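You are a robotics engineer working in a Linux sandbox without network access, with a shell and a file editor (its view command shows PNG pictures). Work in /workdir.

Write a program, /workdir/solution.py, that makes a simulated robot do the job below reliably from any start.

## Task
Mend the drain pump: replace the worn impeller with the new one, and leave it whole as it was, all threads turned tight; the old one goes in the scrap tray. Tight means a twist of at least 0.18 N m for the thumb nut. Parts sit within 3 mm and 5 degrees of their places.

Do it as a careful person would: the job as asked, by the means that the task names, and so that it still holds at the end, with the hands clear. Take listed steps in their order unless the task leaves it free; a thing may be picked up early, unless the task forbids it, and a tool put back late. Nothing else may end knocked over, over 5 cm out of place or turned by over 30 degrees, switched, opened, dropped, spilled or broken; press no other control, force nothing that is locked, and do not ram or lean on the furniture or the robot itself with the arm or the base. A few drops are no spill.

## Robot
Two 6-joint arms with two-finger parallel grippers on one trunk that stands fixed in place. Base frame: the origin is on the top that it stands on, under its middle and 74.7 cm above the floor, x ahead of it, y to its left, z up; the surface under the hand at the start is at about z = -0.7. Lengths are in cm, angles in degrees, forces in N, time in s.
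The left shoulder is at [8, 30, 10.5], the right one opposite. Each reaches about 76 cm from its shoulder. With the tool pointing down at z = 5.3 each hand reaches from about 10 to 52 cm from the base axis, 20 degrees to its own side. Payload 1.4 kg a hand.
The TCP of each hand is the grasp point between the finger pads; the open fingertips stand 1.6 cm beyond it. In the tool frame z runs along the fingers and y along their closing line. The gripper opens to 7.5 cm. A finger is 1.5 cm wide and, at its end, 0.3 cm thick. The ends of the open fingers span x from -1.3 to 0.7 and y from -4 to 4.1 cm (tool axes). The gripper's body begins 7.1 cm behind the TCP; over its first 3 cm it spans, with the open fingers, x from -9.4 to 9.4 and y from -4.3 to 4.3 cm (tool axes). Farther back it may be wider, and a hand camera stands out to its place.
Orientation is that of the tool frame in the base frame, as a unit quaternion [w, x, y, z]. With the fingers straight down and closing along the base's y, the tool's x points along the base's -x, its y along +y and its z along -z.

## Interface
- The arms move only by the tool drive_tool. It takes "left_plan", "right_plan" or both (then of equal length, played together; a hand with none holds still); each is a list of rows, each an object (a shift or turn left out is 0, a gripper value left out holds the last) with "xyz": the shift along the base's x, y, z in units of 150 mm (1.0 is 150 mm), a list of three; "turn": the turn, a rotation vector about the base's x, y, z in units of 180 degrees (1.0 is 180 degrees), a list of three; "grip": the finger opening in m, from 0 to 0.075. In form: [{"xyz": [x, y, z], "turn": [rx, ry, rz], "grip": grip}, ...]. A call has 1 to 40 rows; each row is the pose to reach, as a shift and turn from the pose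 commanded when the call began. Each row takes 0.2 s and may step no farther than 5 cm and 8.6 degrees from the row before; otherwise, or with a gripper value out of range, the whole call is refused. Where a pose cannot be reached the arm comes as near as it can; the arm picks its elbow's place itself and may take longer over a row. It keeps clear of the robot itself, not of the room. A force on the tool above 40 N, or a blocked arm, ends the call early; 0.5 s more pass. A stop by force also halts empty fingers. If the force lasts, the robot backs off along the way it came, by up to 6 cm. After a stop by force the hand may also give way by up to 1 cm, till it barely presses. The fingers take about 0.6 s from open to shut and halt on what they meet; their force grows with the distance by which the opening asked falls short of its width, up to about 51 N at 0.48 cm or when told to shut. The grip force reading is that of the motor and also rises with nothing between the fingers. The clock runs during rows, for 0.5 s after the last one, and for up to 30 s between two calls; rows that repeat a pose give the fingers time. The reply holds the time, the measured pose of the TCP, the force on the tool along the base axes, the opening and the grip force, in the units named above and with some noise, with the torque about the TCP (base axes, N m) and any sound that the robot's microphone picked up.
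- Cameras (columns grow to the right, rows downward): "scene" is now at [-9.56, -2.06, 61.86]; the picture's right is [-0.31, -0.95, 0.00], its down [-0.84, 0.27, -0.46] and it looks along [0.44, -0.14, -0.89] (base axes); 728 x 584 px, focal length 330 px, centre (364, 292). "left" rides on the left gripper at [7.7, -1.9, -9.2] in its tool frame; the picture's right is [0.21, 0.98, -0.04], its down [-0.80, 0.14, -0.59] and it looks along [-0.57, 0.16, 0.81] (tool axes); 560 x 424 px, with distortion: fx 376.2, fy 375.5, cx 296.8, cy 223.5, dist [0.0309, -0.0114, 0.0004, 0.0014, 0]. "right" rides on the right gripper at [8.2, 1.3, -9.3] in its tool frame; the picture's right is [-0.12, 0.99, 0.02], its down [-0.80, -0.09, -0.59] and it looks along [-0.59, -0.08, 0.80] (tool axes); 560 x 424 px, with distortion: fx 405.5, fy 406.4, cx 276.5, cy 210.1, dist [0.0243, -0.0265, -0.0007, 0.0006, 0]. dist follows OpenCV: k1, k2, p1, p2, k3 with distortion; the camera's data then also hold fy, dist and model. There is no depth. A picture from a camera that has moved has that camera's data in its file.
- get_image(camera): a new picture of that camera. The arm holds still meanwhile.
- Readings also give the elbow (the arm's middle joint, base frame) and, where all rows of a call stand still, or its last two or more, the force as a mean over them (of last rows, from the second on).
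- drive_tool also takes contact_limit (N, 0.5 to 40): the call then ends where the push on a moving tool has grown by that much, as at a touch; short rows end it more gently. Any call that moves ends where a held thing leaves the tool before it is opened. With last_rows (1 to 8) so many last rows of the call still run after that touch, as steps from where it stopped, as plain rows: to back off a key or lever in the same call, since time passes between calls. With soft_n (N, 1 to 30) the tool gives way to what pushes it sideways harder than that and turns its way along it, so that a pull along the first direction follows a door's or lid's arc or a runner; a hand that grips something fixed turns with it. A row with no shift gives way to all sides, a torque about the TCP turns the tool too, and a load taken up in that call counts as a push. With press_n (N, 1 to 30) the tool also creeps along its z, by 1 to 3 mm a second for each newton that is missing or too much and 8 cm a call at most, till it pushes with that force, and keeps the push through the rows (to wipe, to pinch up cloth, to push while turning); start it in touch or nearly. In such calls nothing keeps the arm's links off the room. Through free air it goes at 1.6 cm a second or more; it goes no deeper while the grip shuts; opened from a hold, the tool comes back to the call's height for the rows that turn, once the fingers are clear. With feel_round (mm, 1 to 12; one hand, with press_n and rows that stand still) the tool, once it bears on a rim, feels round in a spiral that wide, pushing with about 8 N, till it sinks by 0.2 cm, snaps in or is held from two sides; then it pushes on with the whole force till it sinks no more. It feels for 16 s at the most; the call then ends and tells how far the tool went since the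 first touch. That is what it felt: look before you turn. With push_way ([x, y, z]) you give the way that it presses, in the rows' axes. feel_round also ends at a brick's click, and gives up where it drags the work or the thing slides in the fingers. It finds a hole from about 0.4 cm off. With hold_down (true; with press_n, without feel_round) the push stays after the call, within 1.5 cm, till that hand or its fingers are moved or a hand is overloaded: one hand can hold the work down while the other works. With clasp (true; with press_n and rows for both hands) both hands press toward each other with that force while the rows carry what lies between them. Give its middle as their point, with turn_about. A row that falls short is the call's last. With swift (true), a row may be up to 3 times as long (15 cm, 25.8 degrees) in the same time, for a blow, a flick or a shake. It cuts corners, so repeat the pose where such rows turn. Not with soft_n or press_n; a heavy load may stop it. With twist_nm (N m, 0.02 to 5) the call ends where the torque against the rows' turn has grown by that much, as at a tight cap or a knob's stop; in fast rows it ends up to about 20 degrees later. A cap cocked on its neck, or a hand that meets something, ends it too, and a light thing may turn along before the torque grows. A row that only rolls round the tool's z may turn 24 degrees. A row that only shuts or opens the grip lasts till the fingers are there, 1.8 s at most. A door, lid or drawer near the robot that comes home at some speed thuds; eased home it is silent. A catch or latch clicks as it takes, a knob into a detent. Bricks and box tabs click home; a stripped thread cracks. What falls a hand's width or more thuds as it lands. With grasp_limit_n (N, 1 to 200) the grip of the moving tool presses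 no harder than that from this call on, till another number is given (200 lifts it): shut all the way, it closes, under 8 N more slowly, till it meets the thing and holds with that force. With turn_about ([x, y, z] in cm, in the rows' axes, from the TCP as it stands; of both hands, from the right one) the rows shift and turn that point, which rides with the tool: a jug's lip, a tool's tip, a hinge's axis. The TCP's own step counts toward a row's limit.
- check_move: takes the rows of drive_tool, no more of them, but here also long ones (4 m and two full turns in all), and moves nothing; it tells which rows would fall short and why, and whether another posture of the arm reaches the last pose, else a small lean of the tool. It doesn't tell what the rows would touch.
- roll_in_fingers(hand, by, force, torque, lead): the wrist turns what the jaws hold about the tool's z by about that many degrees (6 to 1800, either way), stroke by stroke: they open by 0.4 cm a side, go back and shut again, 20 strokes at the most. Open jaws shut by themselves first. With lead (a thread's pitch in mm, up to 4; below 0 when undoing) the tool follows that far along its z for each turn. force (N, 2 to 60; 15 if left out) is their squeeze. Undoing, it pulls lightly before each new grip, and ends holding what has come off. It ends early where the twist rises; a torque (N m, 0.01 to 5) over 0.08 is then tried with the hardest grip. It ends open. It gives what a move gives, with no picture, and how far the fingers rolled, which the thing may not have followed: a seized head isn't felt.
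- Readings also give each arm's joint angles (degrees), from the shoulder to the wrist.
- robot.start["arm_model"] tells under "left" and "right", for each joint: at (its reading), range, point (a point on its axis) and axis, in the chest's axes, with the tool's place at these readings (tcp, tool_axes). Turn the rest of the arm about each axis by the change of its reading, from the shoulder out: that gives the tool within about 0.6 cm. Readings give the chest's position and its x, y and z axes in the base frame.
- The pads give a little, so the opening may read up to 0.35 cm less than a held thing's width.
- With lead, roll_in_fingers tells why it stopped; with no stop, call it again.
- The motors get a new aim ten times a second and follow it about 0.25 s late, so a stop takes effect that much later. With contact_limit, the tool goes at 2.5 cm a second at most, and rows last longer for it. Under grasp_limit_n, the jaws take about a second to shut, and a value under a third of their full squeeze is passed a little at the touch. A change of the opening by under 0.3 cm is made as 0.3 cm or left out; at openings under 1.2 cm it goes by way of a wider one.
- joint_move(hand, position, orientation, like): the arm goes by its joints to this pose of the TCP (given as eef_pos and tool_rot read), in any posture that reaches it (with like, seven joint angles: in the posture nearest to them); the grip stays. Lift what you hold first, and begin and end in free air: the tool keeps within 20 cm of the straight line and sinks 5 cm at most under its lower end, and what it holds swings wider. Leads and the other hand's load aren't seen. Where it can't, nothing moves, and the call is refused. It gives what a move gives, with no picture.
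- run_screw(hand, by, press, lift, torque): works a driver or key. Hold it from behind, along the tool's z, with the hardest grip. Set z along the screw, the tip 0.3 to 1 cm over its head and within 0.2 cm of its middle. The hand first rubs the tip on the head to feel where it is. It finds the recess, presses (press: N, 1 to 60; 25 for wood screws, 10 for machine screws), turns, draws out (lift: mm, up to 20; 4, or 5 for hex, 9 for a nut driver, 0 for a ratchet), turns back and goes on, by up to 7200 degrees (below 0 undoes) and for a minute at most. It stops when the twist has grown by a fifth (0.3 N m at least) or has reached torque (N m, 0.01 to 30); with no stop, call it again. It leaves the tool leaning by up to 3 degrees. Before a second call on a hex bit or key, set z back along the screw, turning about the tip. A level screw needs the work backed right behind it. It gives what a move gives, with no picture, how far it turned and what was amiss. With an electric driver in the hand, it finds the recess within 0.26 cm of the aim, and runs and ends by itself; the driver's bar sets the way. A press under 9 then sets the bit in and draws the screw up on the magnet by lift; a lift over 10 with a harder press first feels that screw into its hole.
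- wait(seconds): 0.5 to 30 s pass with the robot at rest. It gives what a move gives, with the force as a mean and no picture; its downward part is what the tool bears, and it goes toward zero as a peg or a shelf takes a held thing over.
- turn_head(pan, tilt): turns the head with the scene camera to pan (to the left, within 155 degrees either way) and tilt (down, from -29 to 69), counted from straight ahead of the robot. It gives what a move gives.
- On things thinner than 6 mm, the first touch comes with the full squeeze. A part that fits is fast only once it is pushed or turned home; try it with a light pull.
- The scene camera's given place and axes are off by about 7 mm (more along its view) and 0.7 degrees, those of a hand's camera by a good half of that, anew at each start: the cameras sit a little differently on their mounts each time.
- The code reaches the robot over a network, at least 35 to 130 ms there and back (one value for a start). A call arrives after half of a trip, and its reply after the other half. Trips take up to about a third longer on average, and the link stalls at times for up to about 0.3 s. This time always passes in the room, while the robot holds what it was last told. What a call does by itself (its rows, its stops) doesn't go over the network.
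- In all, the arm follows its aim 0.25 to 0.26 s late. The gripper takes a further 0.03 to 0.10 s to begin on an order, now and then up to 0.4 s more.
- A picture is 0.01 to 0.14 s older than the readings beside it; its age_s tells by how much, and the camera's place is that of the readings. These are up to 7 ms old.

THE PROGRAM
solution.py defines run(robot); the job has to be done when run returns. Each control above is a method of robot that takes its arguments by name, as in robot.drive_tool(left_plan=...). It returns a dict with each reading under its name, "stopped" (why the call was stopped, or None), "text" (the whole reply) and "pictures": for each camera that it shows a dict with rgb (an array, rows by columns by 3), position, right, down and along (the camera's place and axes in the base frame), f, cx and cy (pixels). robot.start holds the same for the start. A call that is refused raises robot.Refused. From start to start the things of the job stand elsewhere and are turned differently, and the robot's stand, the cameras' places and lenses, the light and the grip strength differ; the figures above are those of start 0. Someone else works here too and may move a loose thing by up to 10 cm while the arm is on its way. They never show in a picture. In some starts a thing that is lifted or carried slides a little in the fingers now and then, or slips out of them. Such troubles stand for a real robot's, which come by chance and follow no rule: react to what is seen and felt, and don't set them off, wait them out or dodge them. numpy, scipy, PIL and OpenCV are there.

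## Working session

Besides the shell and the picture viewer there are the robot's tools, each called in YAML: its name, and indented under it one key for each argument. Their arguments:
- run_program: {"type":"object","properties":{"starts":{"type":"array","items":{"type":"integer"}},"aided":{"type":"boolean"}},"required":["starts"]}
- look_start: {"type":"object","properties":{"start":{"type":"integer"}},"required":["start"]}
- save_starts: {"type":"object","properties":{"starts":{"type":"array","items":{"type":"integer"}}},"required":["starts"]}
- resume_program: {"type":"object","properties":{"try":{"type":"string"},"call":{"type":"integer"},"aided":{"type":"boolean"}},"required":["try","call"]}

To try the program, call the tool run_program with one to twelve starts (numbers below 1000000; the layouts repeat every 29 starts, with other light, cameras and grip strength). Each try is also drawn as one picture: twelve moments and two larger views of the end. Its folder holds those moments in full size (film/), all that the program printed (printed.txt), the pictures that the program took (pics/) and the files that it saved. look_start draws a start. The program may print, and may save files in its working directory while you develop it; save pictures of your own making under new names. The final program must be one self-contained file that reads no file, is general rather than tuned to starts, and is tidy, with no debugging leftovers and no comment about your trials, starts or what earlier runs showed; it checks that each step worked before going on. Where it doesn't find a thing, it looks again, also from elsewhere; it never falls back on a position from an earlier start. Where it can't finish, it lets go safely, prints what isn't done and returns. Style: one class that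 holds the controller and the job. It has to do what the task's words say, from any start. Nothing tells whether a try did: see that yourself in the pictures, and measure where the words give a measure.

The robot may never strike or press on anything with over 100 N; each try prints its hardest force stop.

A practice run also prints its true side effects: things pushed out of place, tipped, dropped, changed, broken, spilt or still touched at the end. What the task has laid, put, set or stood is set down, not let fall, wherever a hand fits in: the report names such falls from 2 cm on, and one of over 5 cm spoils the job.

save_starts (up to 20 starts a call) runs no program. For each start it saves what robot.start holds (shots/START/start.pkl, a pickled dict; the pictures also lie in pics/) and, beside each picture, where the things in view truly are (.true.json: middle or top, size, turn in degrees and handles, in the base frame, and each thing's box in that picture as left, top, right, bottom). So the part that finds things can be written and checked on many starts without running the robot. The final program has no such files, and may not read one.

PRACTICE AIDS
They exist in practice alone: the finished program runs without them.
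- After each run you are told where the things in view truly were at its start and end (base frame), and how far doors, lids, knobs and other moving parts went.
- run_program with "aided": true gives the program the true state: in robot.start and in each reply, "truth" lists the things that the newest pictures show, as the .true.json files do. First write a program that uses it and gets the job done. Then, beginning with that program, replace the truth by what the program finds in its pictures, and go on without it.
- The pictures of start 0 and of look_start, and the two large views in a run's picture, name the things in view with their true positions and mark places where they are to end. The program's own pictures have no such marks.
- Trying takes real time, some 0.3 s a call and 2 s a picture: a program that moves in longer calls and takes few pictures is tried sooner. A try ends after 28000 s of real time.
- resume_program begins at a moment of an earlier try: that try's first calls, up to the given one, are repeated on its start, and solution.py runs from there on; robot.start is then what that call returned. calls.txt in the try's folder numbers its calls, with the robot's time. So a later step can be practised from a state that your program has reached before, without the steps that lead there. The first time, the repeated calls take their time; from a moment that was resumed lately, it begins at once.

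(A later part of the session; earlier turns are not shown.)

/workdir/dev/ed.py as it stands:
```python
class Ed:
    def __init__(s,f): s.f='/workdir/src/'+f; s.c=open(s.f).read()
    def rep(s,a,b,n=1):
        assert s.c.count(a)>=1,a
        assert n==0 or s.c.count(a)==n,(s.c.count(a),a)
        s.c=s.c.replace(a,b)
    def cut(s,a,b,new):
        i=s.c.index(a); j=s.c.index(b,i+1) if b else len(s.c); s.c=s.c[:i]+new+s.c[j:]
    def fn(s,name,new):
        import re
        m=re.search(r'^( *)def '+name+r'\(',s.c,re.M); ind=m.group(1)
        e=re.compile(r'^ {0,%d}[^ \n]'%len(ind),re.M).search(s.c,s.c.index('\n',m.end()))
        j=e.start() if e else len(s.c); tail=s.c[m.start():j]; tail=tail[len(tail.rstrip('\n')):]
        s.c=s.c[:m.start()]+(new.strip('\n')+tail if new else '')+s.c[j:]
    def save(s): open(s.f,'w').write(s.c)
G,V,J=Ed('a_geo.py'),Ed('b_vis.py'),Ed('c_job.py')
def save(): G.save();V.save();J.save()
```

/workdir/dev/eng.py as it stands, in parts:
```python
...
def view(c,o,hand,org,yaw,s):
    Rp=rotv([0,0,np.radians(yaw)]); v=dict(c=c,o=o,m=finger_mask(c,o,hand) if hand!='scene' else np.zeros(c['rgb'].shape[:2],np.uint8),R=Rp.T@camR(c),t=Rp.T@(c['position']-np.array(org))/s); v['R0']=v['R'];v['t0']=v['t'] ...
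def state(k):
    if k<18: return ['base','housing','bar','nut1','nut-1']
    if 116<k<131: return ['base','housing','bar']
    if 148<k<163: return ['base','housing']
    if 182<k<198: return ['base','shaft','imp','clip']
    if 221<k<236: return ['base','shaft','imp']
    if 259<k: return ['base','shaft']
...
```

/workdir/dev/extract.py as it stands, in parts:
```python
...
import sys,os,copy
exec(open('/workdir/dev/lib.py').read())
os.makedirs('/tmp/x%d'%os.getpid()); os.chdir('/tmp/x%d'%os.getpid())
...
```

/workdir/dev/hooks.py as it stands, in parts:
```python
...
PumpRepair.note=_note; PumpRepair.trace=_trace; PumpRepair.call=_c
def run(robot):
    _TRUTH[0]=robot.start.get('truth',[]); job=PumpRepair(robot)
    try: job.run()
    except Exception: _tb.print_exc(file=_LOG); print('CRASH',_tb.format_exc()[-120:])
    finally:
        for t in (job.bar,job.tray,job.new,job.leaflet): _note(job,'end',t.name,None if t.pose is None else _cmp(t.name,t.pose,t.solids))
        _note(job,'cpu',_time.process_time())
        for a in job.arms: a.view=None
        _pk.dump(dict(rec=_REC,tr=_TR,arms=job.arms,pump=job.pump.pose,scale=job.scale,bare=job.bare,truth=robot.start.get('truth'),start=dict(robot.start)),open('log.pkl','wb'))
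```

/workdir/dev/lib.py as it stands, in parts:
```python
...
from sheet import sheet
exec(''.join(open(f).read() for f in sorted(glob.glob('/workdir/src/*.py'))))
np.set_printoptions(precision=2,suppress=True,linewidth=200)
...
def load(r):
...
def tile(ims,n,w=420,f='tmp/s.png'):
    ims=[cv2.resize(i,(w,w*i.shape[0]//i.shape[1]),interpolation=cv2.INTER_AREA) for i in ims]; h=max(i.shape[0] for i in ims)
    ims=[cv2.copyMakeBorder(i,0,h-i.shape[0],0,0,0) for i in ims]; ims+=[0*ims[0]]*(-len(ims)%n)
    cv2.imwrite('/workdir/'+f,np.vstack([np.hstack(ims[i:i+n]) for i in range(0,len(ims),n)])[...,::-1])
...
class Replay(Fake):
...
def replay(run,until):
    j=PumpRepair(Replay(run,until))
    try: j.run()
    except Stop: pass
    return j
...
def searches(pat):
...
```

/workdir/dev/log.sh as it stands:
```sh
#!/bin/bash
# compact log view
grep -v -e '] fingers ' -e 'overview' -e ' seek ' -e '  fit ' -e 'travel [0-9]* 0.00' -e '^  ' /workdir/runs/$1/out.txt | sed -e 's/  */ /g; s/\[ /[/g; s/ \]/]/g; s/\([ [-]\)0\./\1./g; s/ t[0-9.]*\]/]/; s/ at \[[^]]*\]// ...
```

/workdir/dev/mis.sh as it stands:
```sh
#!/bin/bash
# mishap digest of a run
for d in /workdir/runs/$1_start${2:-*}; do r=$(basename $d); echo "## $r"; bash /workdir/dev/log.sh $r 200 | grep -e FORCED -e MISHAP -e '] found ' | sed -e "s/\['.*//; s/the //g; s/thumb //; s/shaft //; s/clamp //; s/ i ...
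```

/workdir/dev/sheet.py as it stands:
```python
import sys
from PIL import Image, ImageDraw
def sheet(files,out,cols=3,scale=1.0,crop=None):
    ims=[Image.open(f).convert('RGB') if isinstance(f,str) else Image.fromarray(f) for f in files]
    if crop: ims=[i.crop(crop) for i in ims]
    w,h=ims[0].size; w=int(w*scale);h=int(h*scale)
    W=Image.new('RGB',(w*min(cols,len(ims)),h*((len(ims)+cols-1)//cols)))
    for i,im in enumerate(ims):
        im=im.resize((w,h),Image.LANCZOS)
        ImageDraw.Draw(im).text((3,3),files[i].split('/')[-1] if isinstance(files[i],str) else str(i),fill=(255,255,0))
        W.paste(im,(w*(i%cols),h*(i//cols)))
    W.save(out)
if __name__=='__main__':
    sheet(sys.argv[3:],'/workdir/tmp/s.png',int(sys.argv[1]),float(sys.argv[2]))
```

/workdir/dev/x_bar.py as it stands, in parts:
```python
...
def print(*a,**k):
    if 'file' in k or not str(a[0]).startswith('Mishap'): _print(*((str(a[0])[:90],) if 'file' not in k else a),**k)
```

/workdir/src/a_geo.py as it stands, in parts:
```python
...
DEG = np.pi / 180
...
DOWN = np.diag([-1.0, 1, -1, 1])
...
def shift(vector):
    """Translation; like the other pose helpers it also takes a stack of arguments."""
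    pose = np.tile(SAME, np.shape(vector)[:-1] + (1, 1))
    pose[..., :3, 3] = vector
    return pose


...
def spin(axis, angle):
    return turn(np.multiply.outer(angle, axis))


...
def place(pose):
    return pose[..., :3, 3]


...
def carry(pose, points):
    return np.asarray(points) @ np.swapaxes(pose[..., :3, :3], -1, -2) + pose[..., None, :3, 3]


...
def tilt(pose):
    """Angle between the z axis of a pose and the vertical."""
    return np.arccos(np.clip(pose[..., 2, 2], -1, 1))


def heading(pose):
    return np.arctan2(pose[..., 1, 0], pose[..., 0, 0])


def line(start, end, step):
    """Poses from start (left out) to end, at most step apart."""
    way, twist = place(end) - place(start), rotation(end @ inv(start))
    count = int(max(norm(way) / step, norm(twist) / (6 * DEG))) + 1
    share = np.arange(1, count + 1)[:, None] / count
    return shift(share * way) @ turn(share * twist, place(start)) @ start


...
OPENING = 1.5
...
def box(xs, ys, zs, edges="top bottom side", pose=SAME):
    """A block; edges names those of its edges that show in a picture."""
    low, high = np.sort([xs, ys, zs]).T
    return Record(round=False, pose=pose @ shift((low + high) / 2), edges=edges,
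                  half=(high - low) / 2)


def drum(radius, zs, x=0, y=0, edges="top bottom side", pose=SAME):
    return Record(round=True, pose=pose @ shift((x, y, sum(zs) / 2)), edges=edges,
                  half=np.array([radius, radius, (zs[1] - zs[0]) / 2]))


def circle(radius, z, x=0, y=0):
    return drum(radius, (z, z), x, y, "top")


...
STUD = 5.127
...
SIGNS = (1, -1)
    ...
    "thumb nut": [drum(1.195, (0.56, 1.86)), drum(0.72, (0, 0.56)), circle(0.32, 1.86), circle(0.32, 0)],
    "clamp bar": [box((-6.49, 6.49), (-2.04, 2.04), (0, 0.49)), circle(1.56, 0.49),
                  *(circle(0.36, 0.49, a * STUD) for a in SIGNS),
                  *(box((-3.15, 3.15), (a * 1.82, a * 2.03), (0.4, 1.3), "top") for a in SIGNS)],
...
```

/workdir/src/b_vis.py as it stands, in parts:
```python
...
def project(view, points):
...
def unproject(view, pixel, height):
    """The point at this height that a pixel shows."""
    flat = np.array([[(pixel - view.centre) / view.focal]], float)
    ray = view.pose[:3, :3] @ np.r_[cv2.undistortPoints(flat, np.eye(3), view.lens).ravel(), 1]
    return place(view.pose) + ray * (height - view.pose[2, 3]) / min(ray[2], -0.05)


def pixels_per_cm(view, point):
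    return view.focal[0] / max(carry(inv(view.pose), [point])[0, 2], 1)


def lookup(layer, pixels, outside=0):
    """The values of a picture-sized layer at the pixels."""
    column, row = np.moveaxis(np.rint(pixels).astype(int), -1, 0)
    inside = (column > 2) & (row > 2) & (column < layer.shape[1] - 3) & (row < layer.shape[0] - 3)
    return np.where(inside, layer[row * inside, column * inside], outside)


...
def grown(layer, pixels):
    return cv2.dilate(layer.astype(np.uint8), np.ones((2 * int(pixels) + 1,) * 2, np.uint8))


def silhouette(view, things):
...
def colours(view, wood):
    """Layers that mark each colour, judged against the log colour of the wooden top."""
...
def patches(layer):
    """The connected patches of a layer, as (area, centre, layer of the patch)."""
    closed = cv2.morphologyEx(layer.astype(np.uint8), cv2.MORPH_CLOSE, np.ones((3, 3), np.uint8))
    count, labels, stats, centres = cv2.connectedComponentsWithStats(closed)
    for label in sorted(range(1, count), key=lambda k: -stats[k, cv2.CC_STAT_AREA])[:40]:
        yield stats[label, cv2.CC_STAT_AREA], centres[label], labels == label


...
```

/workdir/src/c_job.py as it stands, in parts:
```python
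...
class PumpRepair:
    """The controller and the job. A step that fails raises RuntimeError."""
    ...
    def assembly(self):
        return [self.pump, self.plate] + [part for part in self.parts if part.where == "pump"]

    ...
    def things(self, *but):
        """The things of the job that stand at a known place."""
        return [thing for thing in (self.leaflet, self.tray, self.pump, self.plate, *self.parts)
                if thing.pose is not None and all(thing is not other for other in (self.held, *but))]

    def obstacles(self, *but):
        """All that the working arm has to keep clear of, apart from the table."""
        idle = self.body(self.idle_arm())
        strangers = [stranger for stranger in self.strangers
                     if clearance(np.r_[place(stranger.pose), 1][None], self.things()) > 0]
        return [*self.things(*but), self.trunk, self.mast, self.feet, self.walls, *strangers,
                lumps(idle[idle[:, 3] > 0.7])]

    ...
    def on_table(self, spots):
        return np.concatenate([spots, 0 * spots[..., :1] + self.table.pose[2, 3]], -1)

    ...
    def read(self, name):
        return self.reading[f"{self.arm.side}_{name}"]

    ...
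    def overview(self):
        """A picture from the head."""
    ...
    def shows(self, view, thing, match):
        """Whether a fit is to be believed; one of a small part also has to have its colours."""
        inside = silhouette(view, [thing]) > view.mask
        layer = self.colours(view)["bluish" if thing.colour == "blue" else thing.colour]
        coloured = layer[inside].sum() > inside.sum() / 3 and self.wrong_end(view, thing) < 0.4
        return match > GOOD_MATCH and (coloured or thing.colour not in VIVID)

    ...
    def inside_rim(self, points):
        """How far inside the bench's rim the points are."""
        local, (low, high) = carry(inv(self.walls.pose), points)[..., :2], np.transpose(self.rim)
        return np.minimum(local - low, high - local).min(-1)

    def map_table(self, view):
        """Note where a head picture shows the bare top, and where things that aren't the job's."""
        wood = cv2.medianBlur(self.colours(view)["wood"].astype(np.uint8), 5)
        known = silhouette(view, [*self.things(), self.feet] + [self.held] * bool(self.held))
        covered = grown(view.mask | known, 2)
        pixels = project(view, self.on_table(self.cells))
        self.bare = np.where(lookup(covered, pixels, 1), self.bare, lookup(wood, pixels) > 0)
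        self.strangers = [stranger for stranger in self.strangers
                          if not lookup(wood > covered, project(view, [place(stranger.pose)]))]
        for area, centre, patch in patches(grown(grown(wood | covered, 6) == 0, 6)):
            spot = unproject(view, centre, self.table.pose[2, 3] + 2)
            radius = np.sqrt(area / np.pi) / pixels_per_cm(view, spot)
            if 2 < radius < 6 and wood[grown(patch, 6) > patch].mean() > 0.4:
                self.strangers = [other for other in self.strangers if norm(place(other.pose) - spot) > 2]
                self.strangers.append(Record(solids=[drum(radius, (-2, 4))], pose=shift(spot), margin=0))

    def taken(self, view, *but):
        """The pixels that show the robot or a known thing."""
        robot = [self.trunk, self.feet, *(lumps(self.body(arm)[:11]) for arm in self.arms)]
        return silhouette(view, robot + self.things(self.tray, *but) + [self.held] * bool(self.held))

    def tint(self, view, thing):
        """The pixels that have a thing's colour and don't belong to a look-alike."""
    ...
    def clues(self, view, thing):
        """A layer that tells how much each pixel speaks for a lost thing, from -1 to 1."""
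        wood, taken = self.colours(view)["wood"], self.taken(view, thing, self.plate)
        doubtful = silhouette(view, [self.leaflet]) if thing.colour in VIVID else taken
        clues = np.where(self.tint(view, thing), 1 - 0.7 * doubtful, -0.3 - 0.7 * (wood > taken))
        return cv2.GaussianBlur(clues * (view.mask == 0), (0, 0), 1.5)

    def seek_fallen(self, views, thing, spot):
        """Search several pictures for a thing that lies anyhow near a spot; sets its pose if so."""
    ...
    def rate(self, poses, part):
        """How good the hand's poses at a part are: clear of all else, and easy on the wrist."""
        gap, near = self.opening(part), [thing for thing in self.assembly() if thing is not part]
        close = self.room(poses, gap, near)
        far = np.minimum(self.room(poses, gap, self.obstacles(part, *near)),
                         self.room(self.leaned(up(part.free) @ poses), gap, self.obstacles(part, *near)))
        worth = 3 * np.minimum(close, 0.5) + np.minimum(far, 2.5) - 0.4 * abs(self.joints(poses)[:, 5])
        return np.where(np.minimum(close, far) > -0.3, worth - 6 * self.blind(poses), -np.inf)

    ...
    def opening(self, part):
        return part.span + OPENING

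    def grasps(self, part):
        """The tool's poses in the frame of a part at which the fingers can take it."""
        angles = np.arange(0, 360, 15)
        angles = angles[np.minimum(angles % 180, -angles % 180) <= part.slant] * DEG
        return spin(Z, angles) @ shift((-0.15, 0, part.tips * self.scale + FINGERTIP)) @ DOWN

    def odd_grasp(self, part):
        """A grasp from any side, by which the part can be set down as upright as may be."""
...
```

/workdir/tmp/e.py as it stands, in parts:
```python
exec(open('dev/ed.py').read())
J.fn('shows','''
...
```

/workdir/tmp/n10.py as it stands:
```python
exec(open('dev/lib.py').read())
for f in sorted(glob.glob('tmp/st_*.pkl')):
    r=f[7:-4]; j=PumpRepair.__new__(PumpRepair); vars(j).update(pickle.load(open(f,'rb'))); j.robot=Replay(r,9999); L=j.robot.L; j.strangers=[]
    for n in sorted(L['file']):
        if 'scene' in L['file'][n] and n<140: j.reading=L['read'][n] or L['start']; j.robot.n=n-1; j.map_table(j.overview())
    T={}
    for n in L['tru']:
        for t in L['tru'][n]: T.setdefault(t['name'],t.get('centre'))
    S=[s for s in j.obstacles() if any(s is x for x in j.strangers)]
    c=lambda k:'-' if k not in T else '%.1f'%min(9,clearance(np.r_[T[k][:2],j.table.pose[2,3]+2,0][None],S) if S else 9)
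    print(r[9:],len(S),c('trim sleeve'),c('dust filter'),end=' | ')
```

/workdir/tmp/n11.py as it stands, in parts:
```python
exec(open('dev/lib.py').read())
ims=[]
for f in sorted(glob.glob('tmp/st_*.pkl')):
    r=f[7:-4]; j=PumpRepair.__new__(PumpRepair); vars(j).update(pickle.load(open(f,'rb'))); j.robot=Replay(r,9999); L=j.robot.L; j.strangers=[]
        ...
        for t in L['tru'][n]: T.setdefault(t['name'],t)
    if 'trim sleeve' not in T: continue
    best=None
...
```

View /workdir/tmp/s.png

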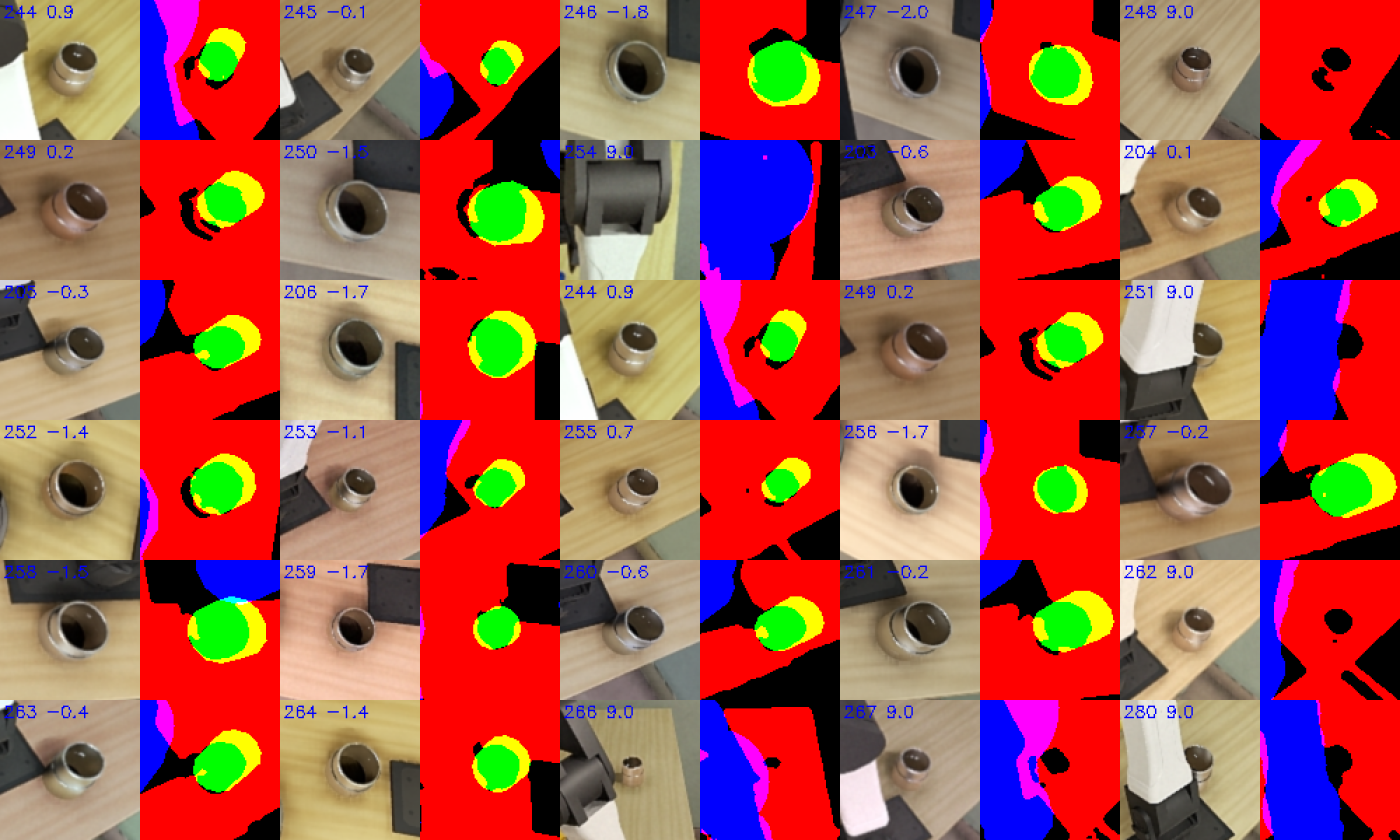

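```bash
cd /workdir && export OMP_NUM_THREADS=1 && python tmp/n10.py > tmp/o1.txt; python - <<'E'
exec(open('dev/ed.py').read())
J.rep("""        gap, near = self.opening(part), [thing for thing in self.assembly() if thing is not part]
        close""","""        gap = part.width * self.scale + OPENING
        near = [thing for thing in self.assembly() if thing is not part]
        close""")
J.fn('map_table','''
    def map_table(self, view):
        """Note where a head picture shows the bare top, and where things that aren't the job's."""
        layers = self.colours(view)
        wood = cv2.medianBlur(layers["wood"].astype(np.uint8), 5)
        known = silhouette(view, [*self.things(), self.feet] + [self.held] * bool(self.held))
        covered = grown(view.mask | known, 2)
        pixels = project(view, self.on_table(self.cells))
        self.bare = np.where(lookup(covered, pixels, 1), self.bare, lookup(wood, pixels) > 0)
        self.strangers = [stranger for stranger in self.strangers
                          if not lookup(wood > covered, project(view, [place(stranger.pose)]))]
        for area, centre, patch in patches(grown(grown(wood | covered, 4) == 0, 4)):
            spot, top = (unproject(view, centre, self.table.pose[2, 3] + height) for height in (2, 5))
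            radius = np.sqrt(area / np.pi) / pixels_per_cm(view, spot)
            least = 1.4 + layers["bluish"][patch].mean()
            if least < radius < 6 and wood[grown(patch, 6) > patch].mean() > 0.4:
                # Of a shiny thing that mirrors the wood, only a small patch at the top shows.
                foot = (top - spot)[:2] * np.clip(3.4 - radius, 0, 1)
                self.strangers = [other for other in self.strangers if norm(place(other.pose) - spot) > 2]
                self.strangers.append(Record(solids=[drum(max(radius, 2.6), (-2, 4), *foot)],
                                             pose=shift(spot), margin=0))
''')
save()
E
python tmp/n10.py > tmp/o2.txt; cat tmp/o1.txt; echo; echo; cat tmp/o2.txt
```

```text
244 2 0.9 -2.0 | 245 2 -0.1 -2.0 | 246 5 -1.8 -2.0 | 247 3 -2.0 -2.0 | 248 0 9.0 9.0 | 249 8 0.2 0.3 | 250 4 -1.5 -2.0 | 254 2 9.0 -2.0 | 203 4 -0.6 -2.0 | 204 3 0.1 -1.8 | 205 3 -0.3 -2.0 | 206 5 -1.7 -2.0 | 244 3 0.9 -2.0 | 249 7 0.2 -2.0 | 251 2 9.0 -2.0 | 252 2 -1.4 -2.0 | 253 1 -1.1 9.0 | 255 2 0.7 -1.8 | 256 5 -1.7 -2.0 | 257 3 -0.2 -2.0 | 258 2 -1.5 -2.0 | 259 4 -1.7 -2.0 | 260 2 -0.6 -2.0 | 261 3 -0.2 -0.1 | 262 1 9.0 9.0 | 263 4 -0.4 -2.0 | 264 3 -1.4 -2.0 | 266 4 9.0 -1.7 | 267 2 9.0 -2.0 | 280 2 9.0 -2.0 | 

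244 5 -1.5 -2.0 | 245 2 -1.7 -2.0 | 246 9 -2.0 -2.0 | 247 5 -2.0 -2.0 | 248 3 -1.7 9.0 | 249 8 -2.0 1.1 | 250 6 -2.0 -2.0 | 254 3 9.0 -2.0 | 203 3 -1.8 -2.0 | 204 2 -1.7 2.3 | 205 5 -1.4 -2.0 | 206 6 -2.0 -2.0 | 244 4 -1.7 -2.0 | 249 10 -2.0 -2.0 | 251 4 -0.9 -2.0 | 252 3 -2.0 -2.0 | 253 1 -2.0 9.0 | 255 2 -1.8 -1.8 | 256 7 -2.0 -2.0 | 257 4 -1.5 -2.0 | 258 2 -2.0 -2.0 | 259 5 -2.0 -2.0 | 260 6 -1.6 -2.0 | 261 6 -1.6 -0.2 | 262 3 -2.0 9.0 | 263 3 -1.6 -2.0 | 264 4 -2.0 -2.0 | 266 5 9.0 -2.0 | 267 4 -1.9 -2.0 | 280 3 -1.5 -2.0 | 
```

```bash
cd /workdir && export OMP_NUM_THREADS=1 && cat > tmp/n12.py <<'E'
exec(open('dev/lib.py').read())
ims=[]; done=set()
for f in sorted(glob.glob('tmp/st_*.pkl')):
    r=f[7:-4]
    if r[9:] not in sys.argv[1:] or r[9:] in done: continue
    done.add(r[9:])
    j=PumpRepair.__new__(PumpRepair); vars(j).update(pickle.load(open(f,'rb'))); j.robot=Replay(r,9999); L=j.robot.L; j.strangers=[]
    for n in sorted(L['file']):
        if 'scene' in L['file'][n] and n<140: j.reading=L['read'][n] or L['start']; j.robot.n=n-1; v=j.overview(); j.map_table(v)
    S=[s for s in j.obstacles() if any(s is x for x in j.strangers)]
    im=v.image.astype(np.uint8).copy()
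    for s in S: cv2.drawContours(im,cv2.findContours(silhouette(v,[s]),cv2.RETR_EXTERNAL,cv2.CHAIN_APPROX_NONE)[0],-1,(255,0,0),2)
    cv2.putText(im,r[9:],(5,80),0,1,(255,0,255),2); ims.append(im[40:480])
tile(ims,3,480)
E
python tmp/n12.py 204 246 248 249 253 260 261 262 256
```

```text
(no output)
```

View /workdir/tmp/s.png

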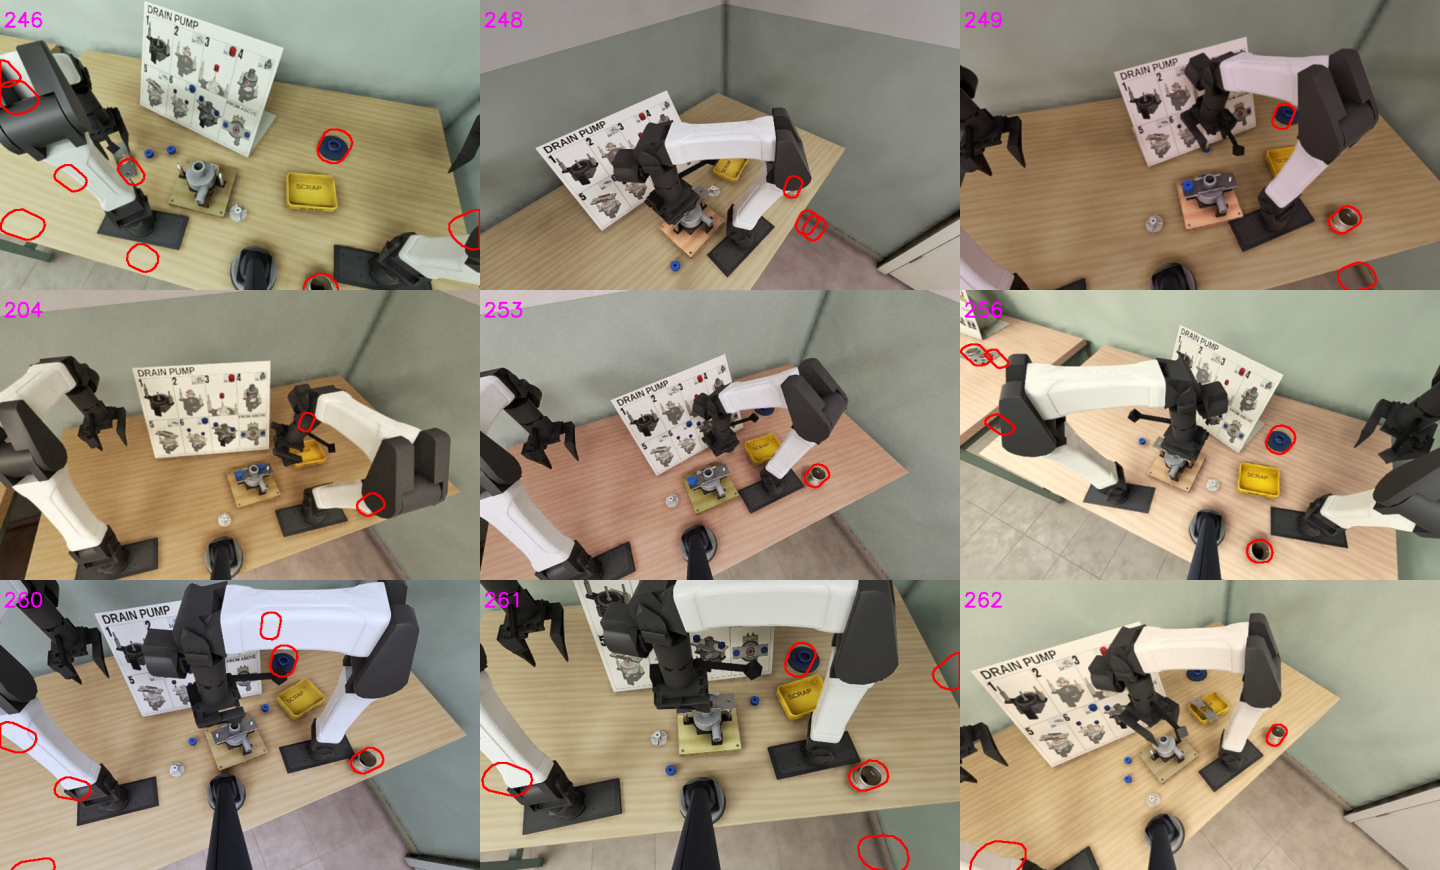

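```bash
cd /workdir && export OMP_NUM_THREADS=1 && cat > tmp/n13.py <<'E'
exec(open('dev/lib.py').read())
R=[]
for f in sorted(glob.glob('tmp/st_*.pkl')):
    r=f[7:-4]
    j=PumpRepair.__new__(PumpRepair); vars(j).update(pickle.load(open(f,'rb'))); j.robot=Replay(r,9999); L=j.robot.L; j.strangers=[]
    T={}
    for n in L['tru']:
        for t in L['tru'][n]: T.setdefault(t['name'],t.get('centre'))
    for n in sorted(L['file']):
        if 'scene' in L['file'][n] and n<125:
            j.reading=L['read'][n] or L['start']; j.robot.n=n-1; view=j.overview(); self=j
            layers = self.colours(view)
            wood = cv2.medianBlur(layers["wood"].astype(np.uint8), 5)
            covered = grown(view.mask | silhouette(view, [*self.things(), self.feet]), 2)
            for area, centre, patch in patches(grown(grown(wood | covered, 4) == 0, 4)):
                spot=unproject(view, centre, self.table.pose[2, 3] + 2); radius = np.sqrt(area / np.pi) / pixels_per_cm(view, spot)
                around=wood[grown(patch, 6) > patch].mean()
                if not(1.2<radius<6 and around>.3 and j.inside_rim([spot])>0): continue
                k='x'
                for nm in('trim sleeve','dust filter'):
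                    if nm in T and norm(spot[:2]-T[nm][:2])<6: k=nm[0]
                for t in L['tru'][n]:
                    if 'nut' in t['name'] and 'centre' in t and norm(spot[:2]-t['centre'][:2])<3: k='n'
                R.append((k,radius,around,layers['bluish'][patch].mean(),r[9:]))
pickle.dump(R,open('tmp/R.pkl','wb'))
im=np.full((500,900,3),255,np.uint8)
for k,r,a,b,_ in R: cv2.circle(im,(int((r-1)*170),int((1.02-a)*680)),3,dict(x=(0,0,255),t=(0,160,0),d=(255,0,0),n=(255,0,255))[k],-1)
for r in range(2,7): cv2.line(im,((r-1)*170,0),((r-1)*170,500),(180,)*3); cv2.putText(im,str(r),((r-1)*170,495),0,.5,0)
for a in(.4,.6,.8): cv2.line(im,(0,int((1.02-a)*680)),(900,int((1.02-a)*680)),(180,)*3); cv2.putText(im,str(a),(860,int((1.02-a)*680)),0,.5,0)
cv2.imwrite('tmp/s.png',im)
E
python tmp/n13.py
```

```text
(no output)
```

View /workdir/tmp/s.png

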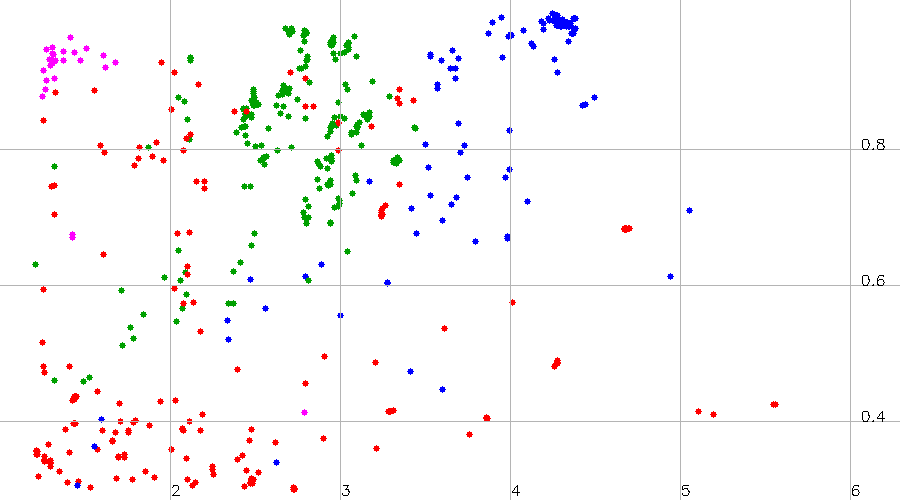

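```bash
cd /workdir && export OMP_NUM_THREADS=1 && python - <<'E'
exec(open('dev/ed.py').read())
J.rep("""        layers = self.colours(view)
        wood = cv2.medianBlur(layers["wood"].astype(np.uint8), 5)""","""        wood = cv2.medianBlur(self.colours(view)["wood"].astype(np.uint8), 5)""")
J.rep("""            least = 1.4 + layers["bluish"][patch].mean()
            if least < radius < 6 and wood[grown(patch, 6) > patch].mean() > 0.4:""","""            if 1.9 < radius < 6 and wood[grown(patch, 6) > patch].mean() > 0.5:""")
save()
E
python tmp/n10.py; echo; bash dev/mis.sh 041 '26[367]' 900
```

```text
244 4 -1.5 -2.0 | 245 2 -1.7 -2.0 | 246 6 -2.0 -2.0 | 247 5 -2.0 -2.0 | 248 1 -1.7 9.0 | 249 7 -2.0 1.1 | 250 4 -2.0 -2.0 | 254 2 9.0 -2.0 | 203 2 -1.8 -2.0 | 204 2 -1.7 2.3 | 205 4 -1.4 -2.0 | 206 5 -2.0 -2.0 | 244 2 -1.7 -2.0 | 249 9 -2.0 -2.0 | 251 2 9.0 -2.0 | 252 3 -2.0 -2.0 | 253 1 -2.0 9.0 | 255 2 -1.8 -1.8 | 256 5 -2.0 -2.0 | 257 3 -1.5 -2.0 | 258 2 -2.0 -2.0 | 259 3 -2.0 -2.0 | 260 3 -1.6 -2.0 | 261 4 -1.6 -2.0 | 262 1 -2.0 9.0 | 263 3 -1.6 -2.0 | 264 3 -2.0 -2.0 | 266 4 9.0 -2.0 | 267 3 -1.9 -2.0 | 280 2 -1.5 -2.0 | 
## 041_start263
[25] found scrap tray table err [1.28 .31 -.12] tilt .3/0;[138] FORCED bar travel [.08 1.01 17.1];[144] there is no clear way for arm ;[154] there is no clear way for arm ;[176] found bar fallen err [.71 .21 .73] tilt 5.7/175;[337] found bar fallen err [1.07 -.23 .27] tilt .4/180;[348] FORCED bar travel [42.68 -4.86 2.06];[372] found bar fallen err [.79 6.35 -.06] tilt 178.5/180;[385] found bar fallen err [.96 . .15] tilt 178.9/180;[395] fingers didn't close on bar ;[417] found bar fallen err [.96 -.11 .09] tilt 179.6/180;[427] fingers didn't close on bar ;[443] found bar fallen err [1. -.17 .18] tilt 179.2/180;[453] fingers didn't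 close on bar ;[475] found bar fallen err [.91 -.13 .12] tilt 178.8/180;[485] fingers didn't close on bar ;[501] found bar fallen err [.92 -.14 .11] tilt 179.4/180;[511] fingers didn't close on bar ;[527] found bar fallen err [.94 -.14 .16] tilt 179.3/180;[537]

## 041_start266
[28] found scrap tray table err [-1.38 .01 .12] tilt .3/0;[148] FORCED bar travel [-4. 3.42 13.69];[177] found bar table err [-1.4 .27 .25] tilt .4/0;[177] there is no room for hand at bar ;[315] there is no room for hand at bar ;[318] there is no room for hand at bar ;[321] there is no room for hand at bar ;[324] there is no room for hand at bar ;[327] there is no room for hand at bar ;[330] there is no room for hand at bar ;[333] there is no room for hand at bar ;[336] there is no room for hand at bar ;[339] there is no room for hand at bar ;[342] there is no room for hand at bar ;[345] there is no room for hand at bar ;[348] there is no room for hand at bar ;

## 041_start267
[24] found scrap tray table err [.56 -.33 .09] tilt .0/0;[136] FORCED bar travel [-7.8 .79 11.35];[151] found bar fallen err [-.12 .44 .3] tilt 171.5/171;[171] bar doesn't lie as it was set down ;[187] found bar table err [-.32 .04 .27] tilt .7/0;[191] FORCE 41 N ;[345] FORCED bar travel [5.05 13.19 11.26];[363] found bar table err [.01 .24 .03] tilt 1.2/0;[363] there is no room for hand at bar ;[366] there is no room for hand at bar ;[369] there is no room for hand at bar ;[372] there is no room for hand at bar ;[375] there is no room for hand at bar ;[378] there is no room for hand at bar ;[381] there is no room for hand at bar ;[384] there is no room for hand at bar ;[387] there is no room for hand at bar ;[390] there is no room for hand at bar ;
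```

```bash
cd /workdir && export OMP_NUM_THREADS=1 && ls runs/041_start266 runs/041_start263; cat > tmp/n14.py <<'E'
exec(open('dev/lib.py').read())
for pat in ('041_start266','041_start267'):
    for name,j,part,views,T in searches(pat):
        if part.name!='clamp bar' or T is None: continue
        if T['tilt']>20: continue
        j.reading=views[-1].reading; j.random=np.random.default_rng(0)
        part.pose=shift(j.on_table(np.array(T['centre'][:2])))@spin(Z,T['yaw']*DEG); part.where='table'; part.span=part.width*j.scale
        g=j.grasps(part); print(name,T['centre'],T['yaw'],j.rate(part.pose@g,part),carry(inv(j.leaflet.pose),[place(part.pose)]),heading(inv(j.leaflet.pose)@part.pose)/DEG)
        try:
            t0=time.time(); gr=j.odd_grasp(part); print('  odd',part.span,place(gr),tilt(gr@DOWN)/DEG,time.time()-t0)
        except RuntimeError as e: print('  ',e)
E
python tmp/n14.py
```

```text
runs/041_start263:
calls.txt
film
film.png
log.pkl
out.txt
pics
printed.txt
solution.py

runs/041_start266:
calls.txt
film
film.png
log.pkl
out.txt
pics
printed.txt
solution.py
```

```bash
cd /workdir && export OMP_NUM_THREADS=1 && cat dev/extract.py; cat > dev/state.py <<'E'
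# python dev/state.py RUN CALL -> tmp/state_RUN_CALL.pkl (replayed with that run's own solution.py)
import sys
r,n=sys.argv[1],int(sys.argv[2])
lib=open('/workdir/dev/lib.py').read()
src=open(f'/workdir/runs/{r}/solution.py').read(); src=src[:src.index('def run(robot):')]
exec(lib.replace("exec(''.join(open(f).read() for f in sorted(glob.glob('/workdir/src/*.py'))))","exec(src)"))
j=replay(r,n); d=dict(vars(j)); d.pop('robot'); pickle.dump(d,open(f'/workdir/tmp/state_{r}_{n}.pkl','wb')); print(j.robot.n)
E
cat dev/hooks.py | head -60
```

```text
# replay a run with the solution that made it; dump each search (state, views, truth) to runs/R/searches.pkl
import sys,os,copy
exec(open('/workdir/dev/lib.py').read())
os.makedirs('/tmp/x%d'%os.getpid()); os.chdir('/tmp/x%d'%os.getpid())
exec(open('/workdir/tmp/sol_%s.py'%sys.argv[1]).read())
_se,_cl=PumpRepair.search,PumpRepair.clues
def se(self,thing,*a):
    st={k:v for k,v in vars(self).items() if k not in('robot','reading')}
    keep=[a.view for a in self.arms]
    for x in self.arms: x.view=None
    st,th=copy.deepcopy((st,thing))
    for x,v in zip(self.arms,keep): x.view=v
    OUT.append(dict(state=st,thing=th,views=[],call=_N[0])); return _se(self,thing,*a)
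def cl(self,view,thing):
    OUT[-1]['views'].append((view.call,view.camera,view.pose,np.packbits(view.mask))); return _cl(self,view,thing)
PumpRepair.search,PumpRepair.clues=se,cl
for s in sys.argv[2:]:
    r=f'{sys.argv[1]}_start{s}'; OUT=[]; _N[0]=0; _REC.clear(); _TR.clear(); _S=Record(n=0,rng=None,parts=[])
    try: replay(r,9999)
    except AssertionError as e: print(r,'diverged',e)
    pickle.dump(OUT,open(f'/workdir/runs/{r}/searches.pkl','wb')); print(r,len(OUT),flush=True)


# ---- dev hooks
import pickle as _pk, time as _time, os as _os, traceback as _tb
np.set_printoptions(precision=2,suppress=True,linewidth=250)
_LOG=open('out.txt','w',buffering=1); _N=[0]; _REC=[]; _TR=[]; _TRUTH=[[]]
def _f(a): return f'{a:.2f}' if isinstance(a,(float,np.floating)) else str(a)
def _note(self,*a): print(f"[{_N[0]} t{self.reading['time_s']}]",*map(_f,a),file=_LOG)
def _cmp(name,pose,solids):
    pts=np.vstack([corners(s) for s in solids]); c=carry(pose,[(pts.min(0)+pts.max(0))/2])[0]
    T=[t for t in _TRUTH[0] if name in t['name'] and 'centre' in t]
    if not T: return f'at {c}'
    t=min(T,key=lambda t:norm(c-t['centre']))
    return f"at {c} err {c-t['centre']} yaw {np.arctan2(pose[1,0],pose[0,0])/DEG:.1f}/{t['yaw']} tilt {tilt(pose)/DEG:.1f}/{t['tilt']}"
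def _trace(self,view,things,motion,others,match,n):
    t=things[0]; p=motion@t.pose
    _TR.append(dict(call=view.call,cam=view.camera,pose=view.pose,match=match,scale=self.scale,things=[(x.name,motion@x.pose) for x in things],others=[(x.name,x.pose) for x in others],tool=self.tool(),gap=self.read('finger_gap')))
    if t.name=='pump': _note(self,'   fit pump',view.camera,match,n,'d',carry(p,[6*Z])[0]-carry(t.pose,[6*Z])[0],rotation(motion)/DEG)
    else: _note(self,'   fit',t.name,view.camera,match,n,'d',place(p)-place(t.pose),rotation(motion)/DEG,_cmp(t.name,p,t.solids))
_call=PumpRepair.call
def _c(self,control,**k):
    _N[0]+=1; r=_call(self,control,**k)
    if r.get('truth'): _TRUTH[0]=r['truth']
    _REC.append((control,k,{a:({c:{x:y for x,y in p.items() if x!='rgb'} for c,p in b.items()} if a=='pictures' else b) for a,b in r.items()}))
    ex=[l for l in r['text'].split('\n') if not l.startswith(('left_','right_','chest','head ','time_s','right joints','left joints','stops so far'))] if control!='get_image' else []
    if ex: _note(self,'  !!',control,ex)
    return r
_mv=make_view
def make_view(p,pose): v=_mv(p,pose); v.call=_N[0]; return v
PumpRepair.note=_note; PumpRepair.trace=_trace; PumpRepair.call=_c
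def run(robot):
    _TRUTH[0]=robot.start.get('truth',[]); job=PumpRepair(robot)
    try: job.run()
    except Exception: _tb.print_exc(file=_LOG); print('CRASH',_tb.format_exc()[-120:])
    finally:
        for t in (job.bar,job.tray,job.new,job.leaflet): _note(job,'end',t.name,None if t.pose is None else _cmp(t.name,t.pose,t.solids))
        _note(job,'cpu',_time.process_time())
        for a in job.arms: a.view=None
        _pk.dump(dict(rec=_REC,tr=_TR,arms=job.arms,pump=job.pump.pose,scale=job.scale,bare=job.bare,truth=robot.start.get('truth'),start=dict(robot.start)),open('log.pkl','wb'))
```

```bash
cd /workdir && export OMP_NUM_THREADS=1 && cp runs/041_start266/solution.py tmp/sol_041.py && (timeout 560 python dev/extract.py 041 266 > tmp/e1.txt 2>&1 &  timeout 560 python dev/extract.py 041 267 > tmp/e2.txt 2>&1; wait); cat tmp/e1.txt tmp/e2.txt | tail
```

```text
Stopped because the clamp bar could not be put in its place. Not done:
041_start266
Stopped because the clamp bar could not be put in its place. Not done:
041_start267
```

```bash
cd /workdir && export OMP_NUM_THREADS=1 && (timeout 560 python dev/extract.py 041 263 > tmp/e1.txt 2>&1 & python tmp/n14.py; wait)
```

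```text
041/266@152 [27.4, -10.2, 0.0] -45.0 [-inf -inf] [[-13.84  -1.89   0.05]] -7.916480538243886
  odd 0.19995162850867257 [ 1.78 -1.83  2.1 ] 1.875988026782389 0.2533853054046631
041/267@173 [17.7, -49.4, -0.1] -4.0 [3.65 3.21] [[ 33.68 -31.58  -0.1 ]] 59.91780187392019
  odd 3.89132595717165 [-0.66  0.    1.65] 1.8000784810172554 0.23158931732177734
041/267@349 [31.3, -10.4, -0.1] 114.0 [-inf -inf] [[ 4.63 -2.22 -0.1 ]] 177.9178018739202
  odd 0.2002888360308935 [-1.08  1.84  2.15] 2.965521098898063 0.23996758460998535
```

```bash
cd /workdir && export OMP_NUM_THREADS=1 && cat > tmp/n15.py <<'E'
exec(open('dev/lib.py').read())
PumpRepair.note=lambda s,*a:print('    ',*[f'{x:.2f}' if isinstance(x,float) else x for x in a[2:]],end=' ')
for name,j,part,views,T in searches(sys.argv[1]):
    if part.name!='clamp bar' or T is None or int(name.split('@')[1])>400: continue
    j.reading=views[-1].reading; j.random=np.random.default_rng(0); spot=np.array(T['centre'])
    vs=[v for v in views if v.camera!='scene' and not lookup(v.mask,project(v,[spot]),1)][-5:]
    if len(vs)<4: continue
    part.pose=None
    for v in vs: j.reading=v.reading; v.clues=j.clues(v,part)
    print(name,T['centre'],T['tilt'],end=' ')
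    ok=j.seek_fallen(vs,part,spot); print(ok and round(tilt(part.pose)/DEG))
E
python tmp/n15.py '0*'; python - <<'E'
exec(open('dev/ed.py').read())
G.rep("""    "clamp bar": [box((-6.49, 6.49), (-2.04, 2.04), (0, 0.49)), circle(1.56, 0.49),
                  *(circle(0.36, 0.49, a * STUD) for a in SIGNS),""","""    "clamp bar": [box((-6.49, 6.49), (-2.04, 2.04), (0, 0.49)), circle(1.56, 0), circle(1.56, 0.49),
                  *(circle(0.36, z, a * STUD) for a in SIGNS for z in (0, 0.49)),""")
save()
E
echo; python tmp/n15.py '0*'
python - <<'E'
exec(open('dev/lib.py').read())
L=load('041_start260'); print([L['read'][n]['right_finger_gap'] for n in range(138,150)])
L=load('041_start263'); print([(L['read'][n]['right_finger_gap'],L['read'][n]['right_finger_force']) for n in (395,427,453,485,511)])
E
```

```text
[5.54, 5.54, 5.54, 3.97, 3.97, 3.97, 3.97, 3.97, 3.97, 3.97, 3.97, 3.97]
[(0.0, 43.3), (0.0, 43.6), (0.0, 44.0), (0.0, 39.8), (0.0, 43.3)]Traceback (most recent call last):
  File "/workdir/tmp/n15.py", line 3, in <module>
    for name,j,part,views,T in searches(sys.argv[1]):
                               ~~~~~~~~^^^^^^^^^^^^^
  File "<string>", line 101, in searches
KeyError: 147
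Traceback (most recent call last):
  File "/workdir/tmp/n15.py", line 3, in <module>
    for name,j,part,views,T in searches(sys.argv[1]):
                               ~~~~~~~~^^^^^^^^^^^^^
  File "<string>", line 101, in searches
KeyError: 147
```

```bash
cd /workdir && export OMP_NUM_THREADS=1 && ls runs/*/searches.pkl | cut -d/ -f2 | tr '\n' ' '; cat tmp/e1.txt; sed -i "2i if len(sys.argv)>2: SHAPES['clamp bar']=[s for s in SHAPES['clamp bar'] if not(s.round and s.pose[2,3]==0)]" tmp/n15.py; for p in '041*' '029*'; do (python tmp/n15.py "$p" old > tmp/o1.txt 2>&1 & python tmp/n15.py "$p" > tmp/o2.txt 2>&1; wait); cat tmp/o1.txt; echo; cat tmp/o2.txt; done
```

```text
026_start0 026_start10 026_start11 026_start14 026_start15 026_start16 026_start17 026_start19 026_start2 026_start20 026_start4 041_start263 041_start266 041_start267 Stopped because the clamp bar could not be put in its place. Not done:
041_start263
041/263@156 [25.4, -6.6, 1.0] 175      5 487.73 0.66 0.66  6
041/263@352 [12.2, -51.3, 3.5] 180      5 99.43 0.57 0.11  179
041/263@374 [12.2, -57.8, 0.7] 180      4 651.78 0.82 0.73  179
041/263@397 [12.2, -57.8, 0.7] 180      4 568.99 0.88 0.64  179
041/267@140 [22.3, 0.7, 0.3] 171      4 372.01 0.79 0.52  172
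041/267@173 [17.7, -49.4, -0.1] 0      4 703.15 0.76 0.68  1
041/267@349 [31.3, -10.4, -0.1] 0      5 586.52 0.80 0.33  0

041/263@156 [25.4, -6.6, 1.0] 175      5 567.61 0.83 0.55  174
041/263@352 [12.2, -51.3, 3.5] 180      5 141.12 0.58 0.11  179
041/263@374 [12.2, -57.8, 0.7] 180      4 810.21 0.82 0.73  179
041/263@397 [12.2, -57.8, 0.7] 180      4 721.09 0.88 0.65  179
041/267@140 [22.3, 0.7, 0.3] 171      4 491.31 0.82 0.48  171
041/267@173 [17.7, -49.4, -0.1] 0      4 686.07 0.77 0.67  1
041/267@349 [31.3, -10.4, -0.1] 0      5 586.10 0.80 0.33  0
```

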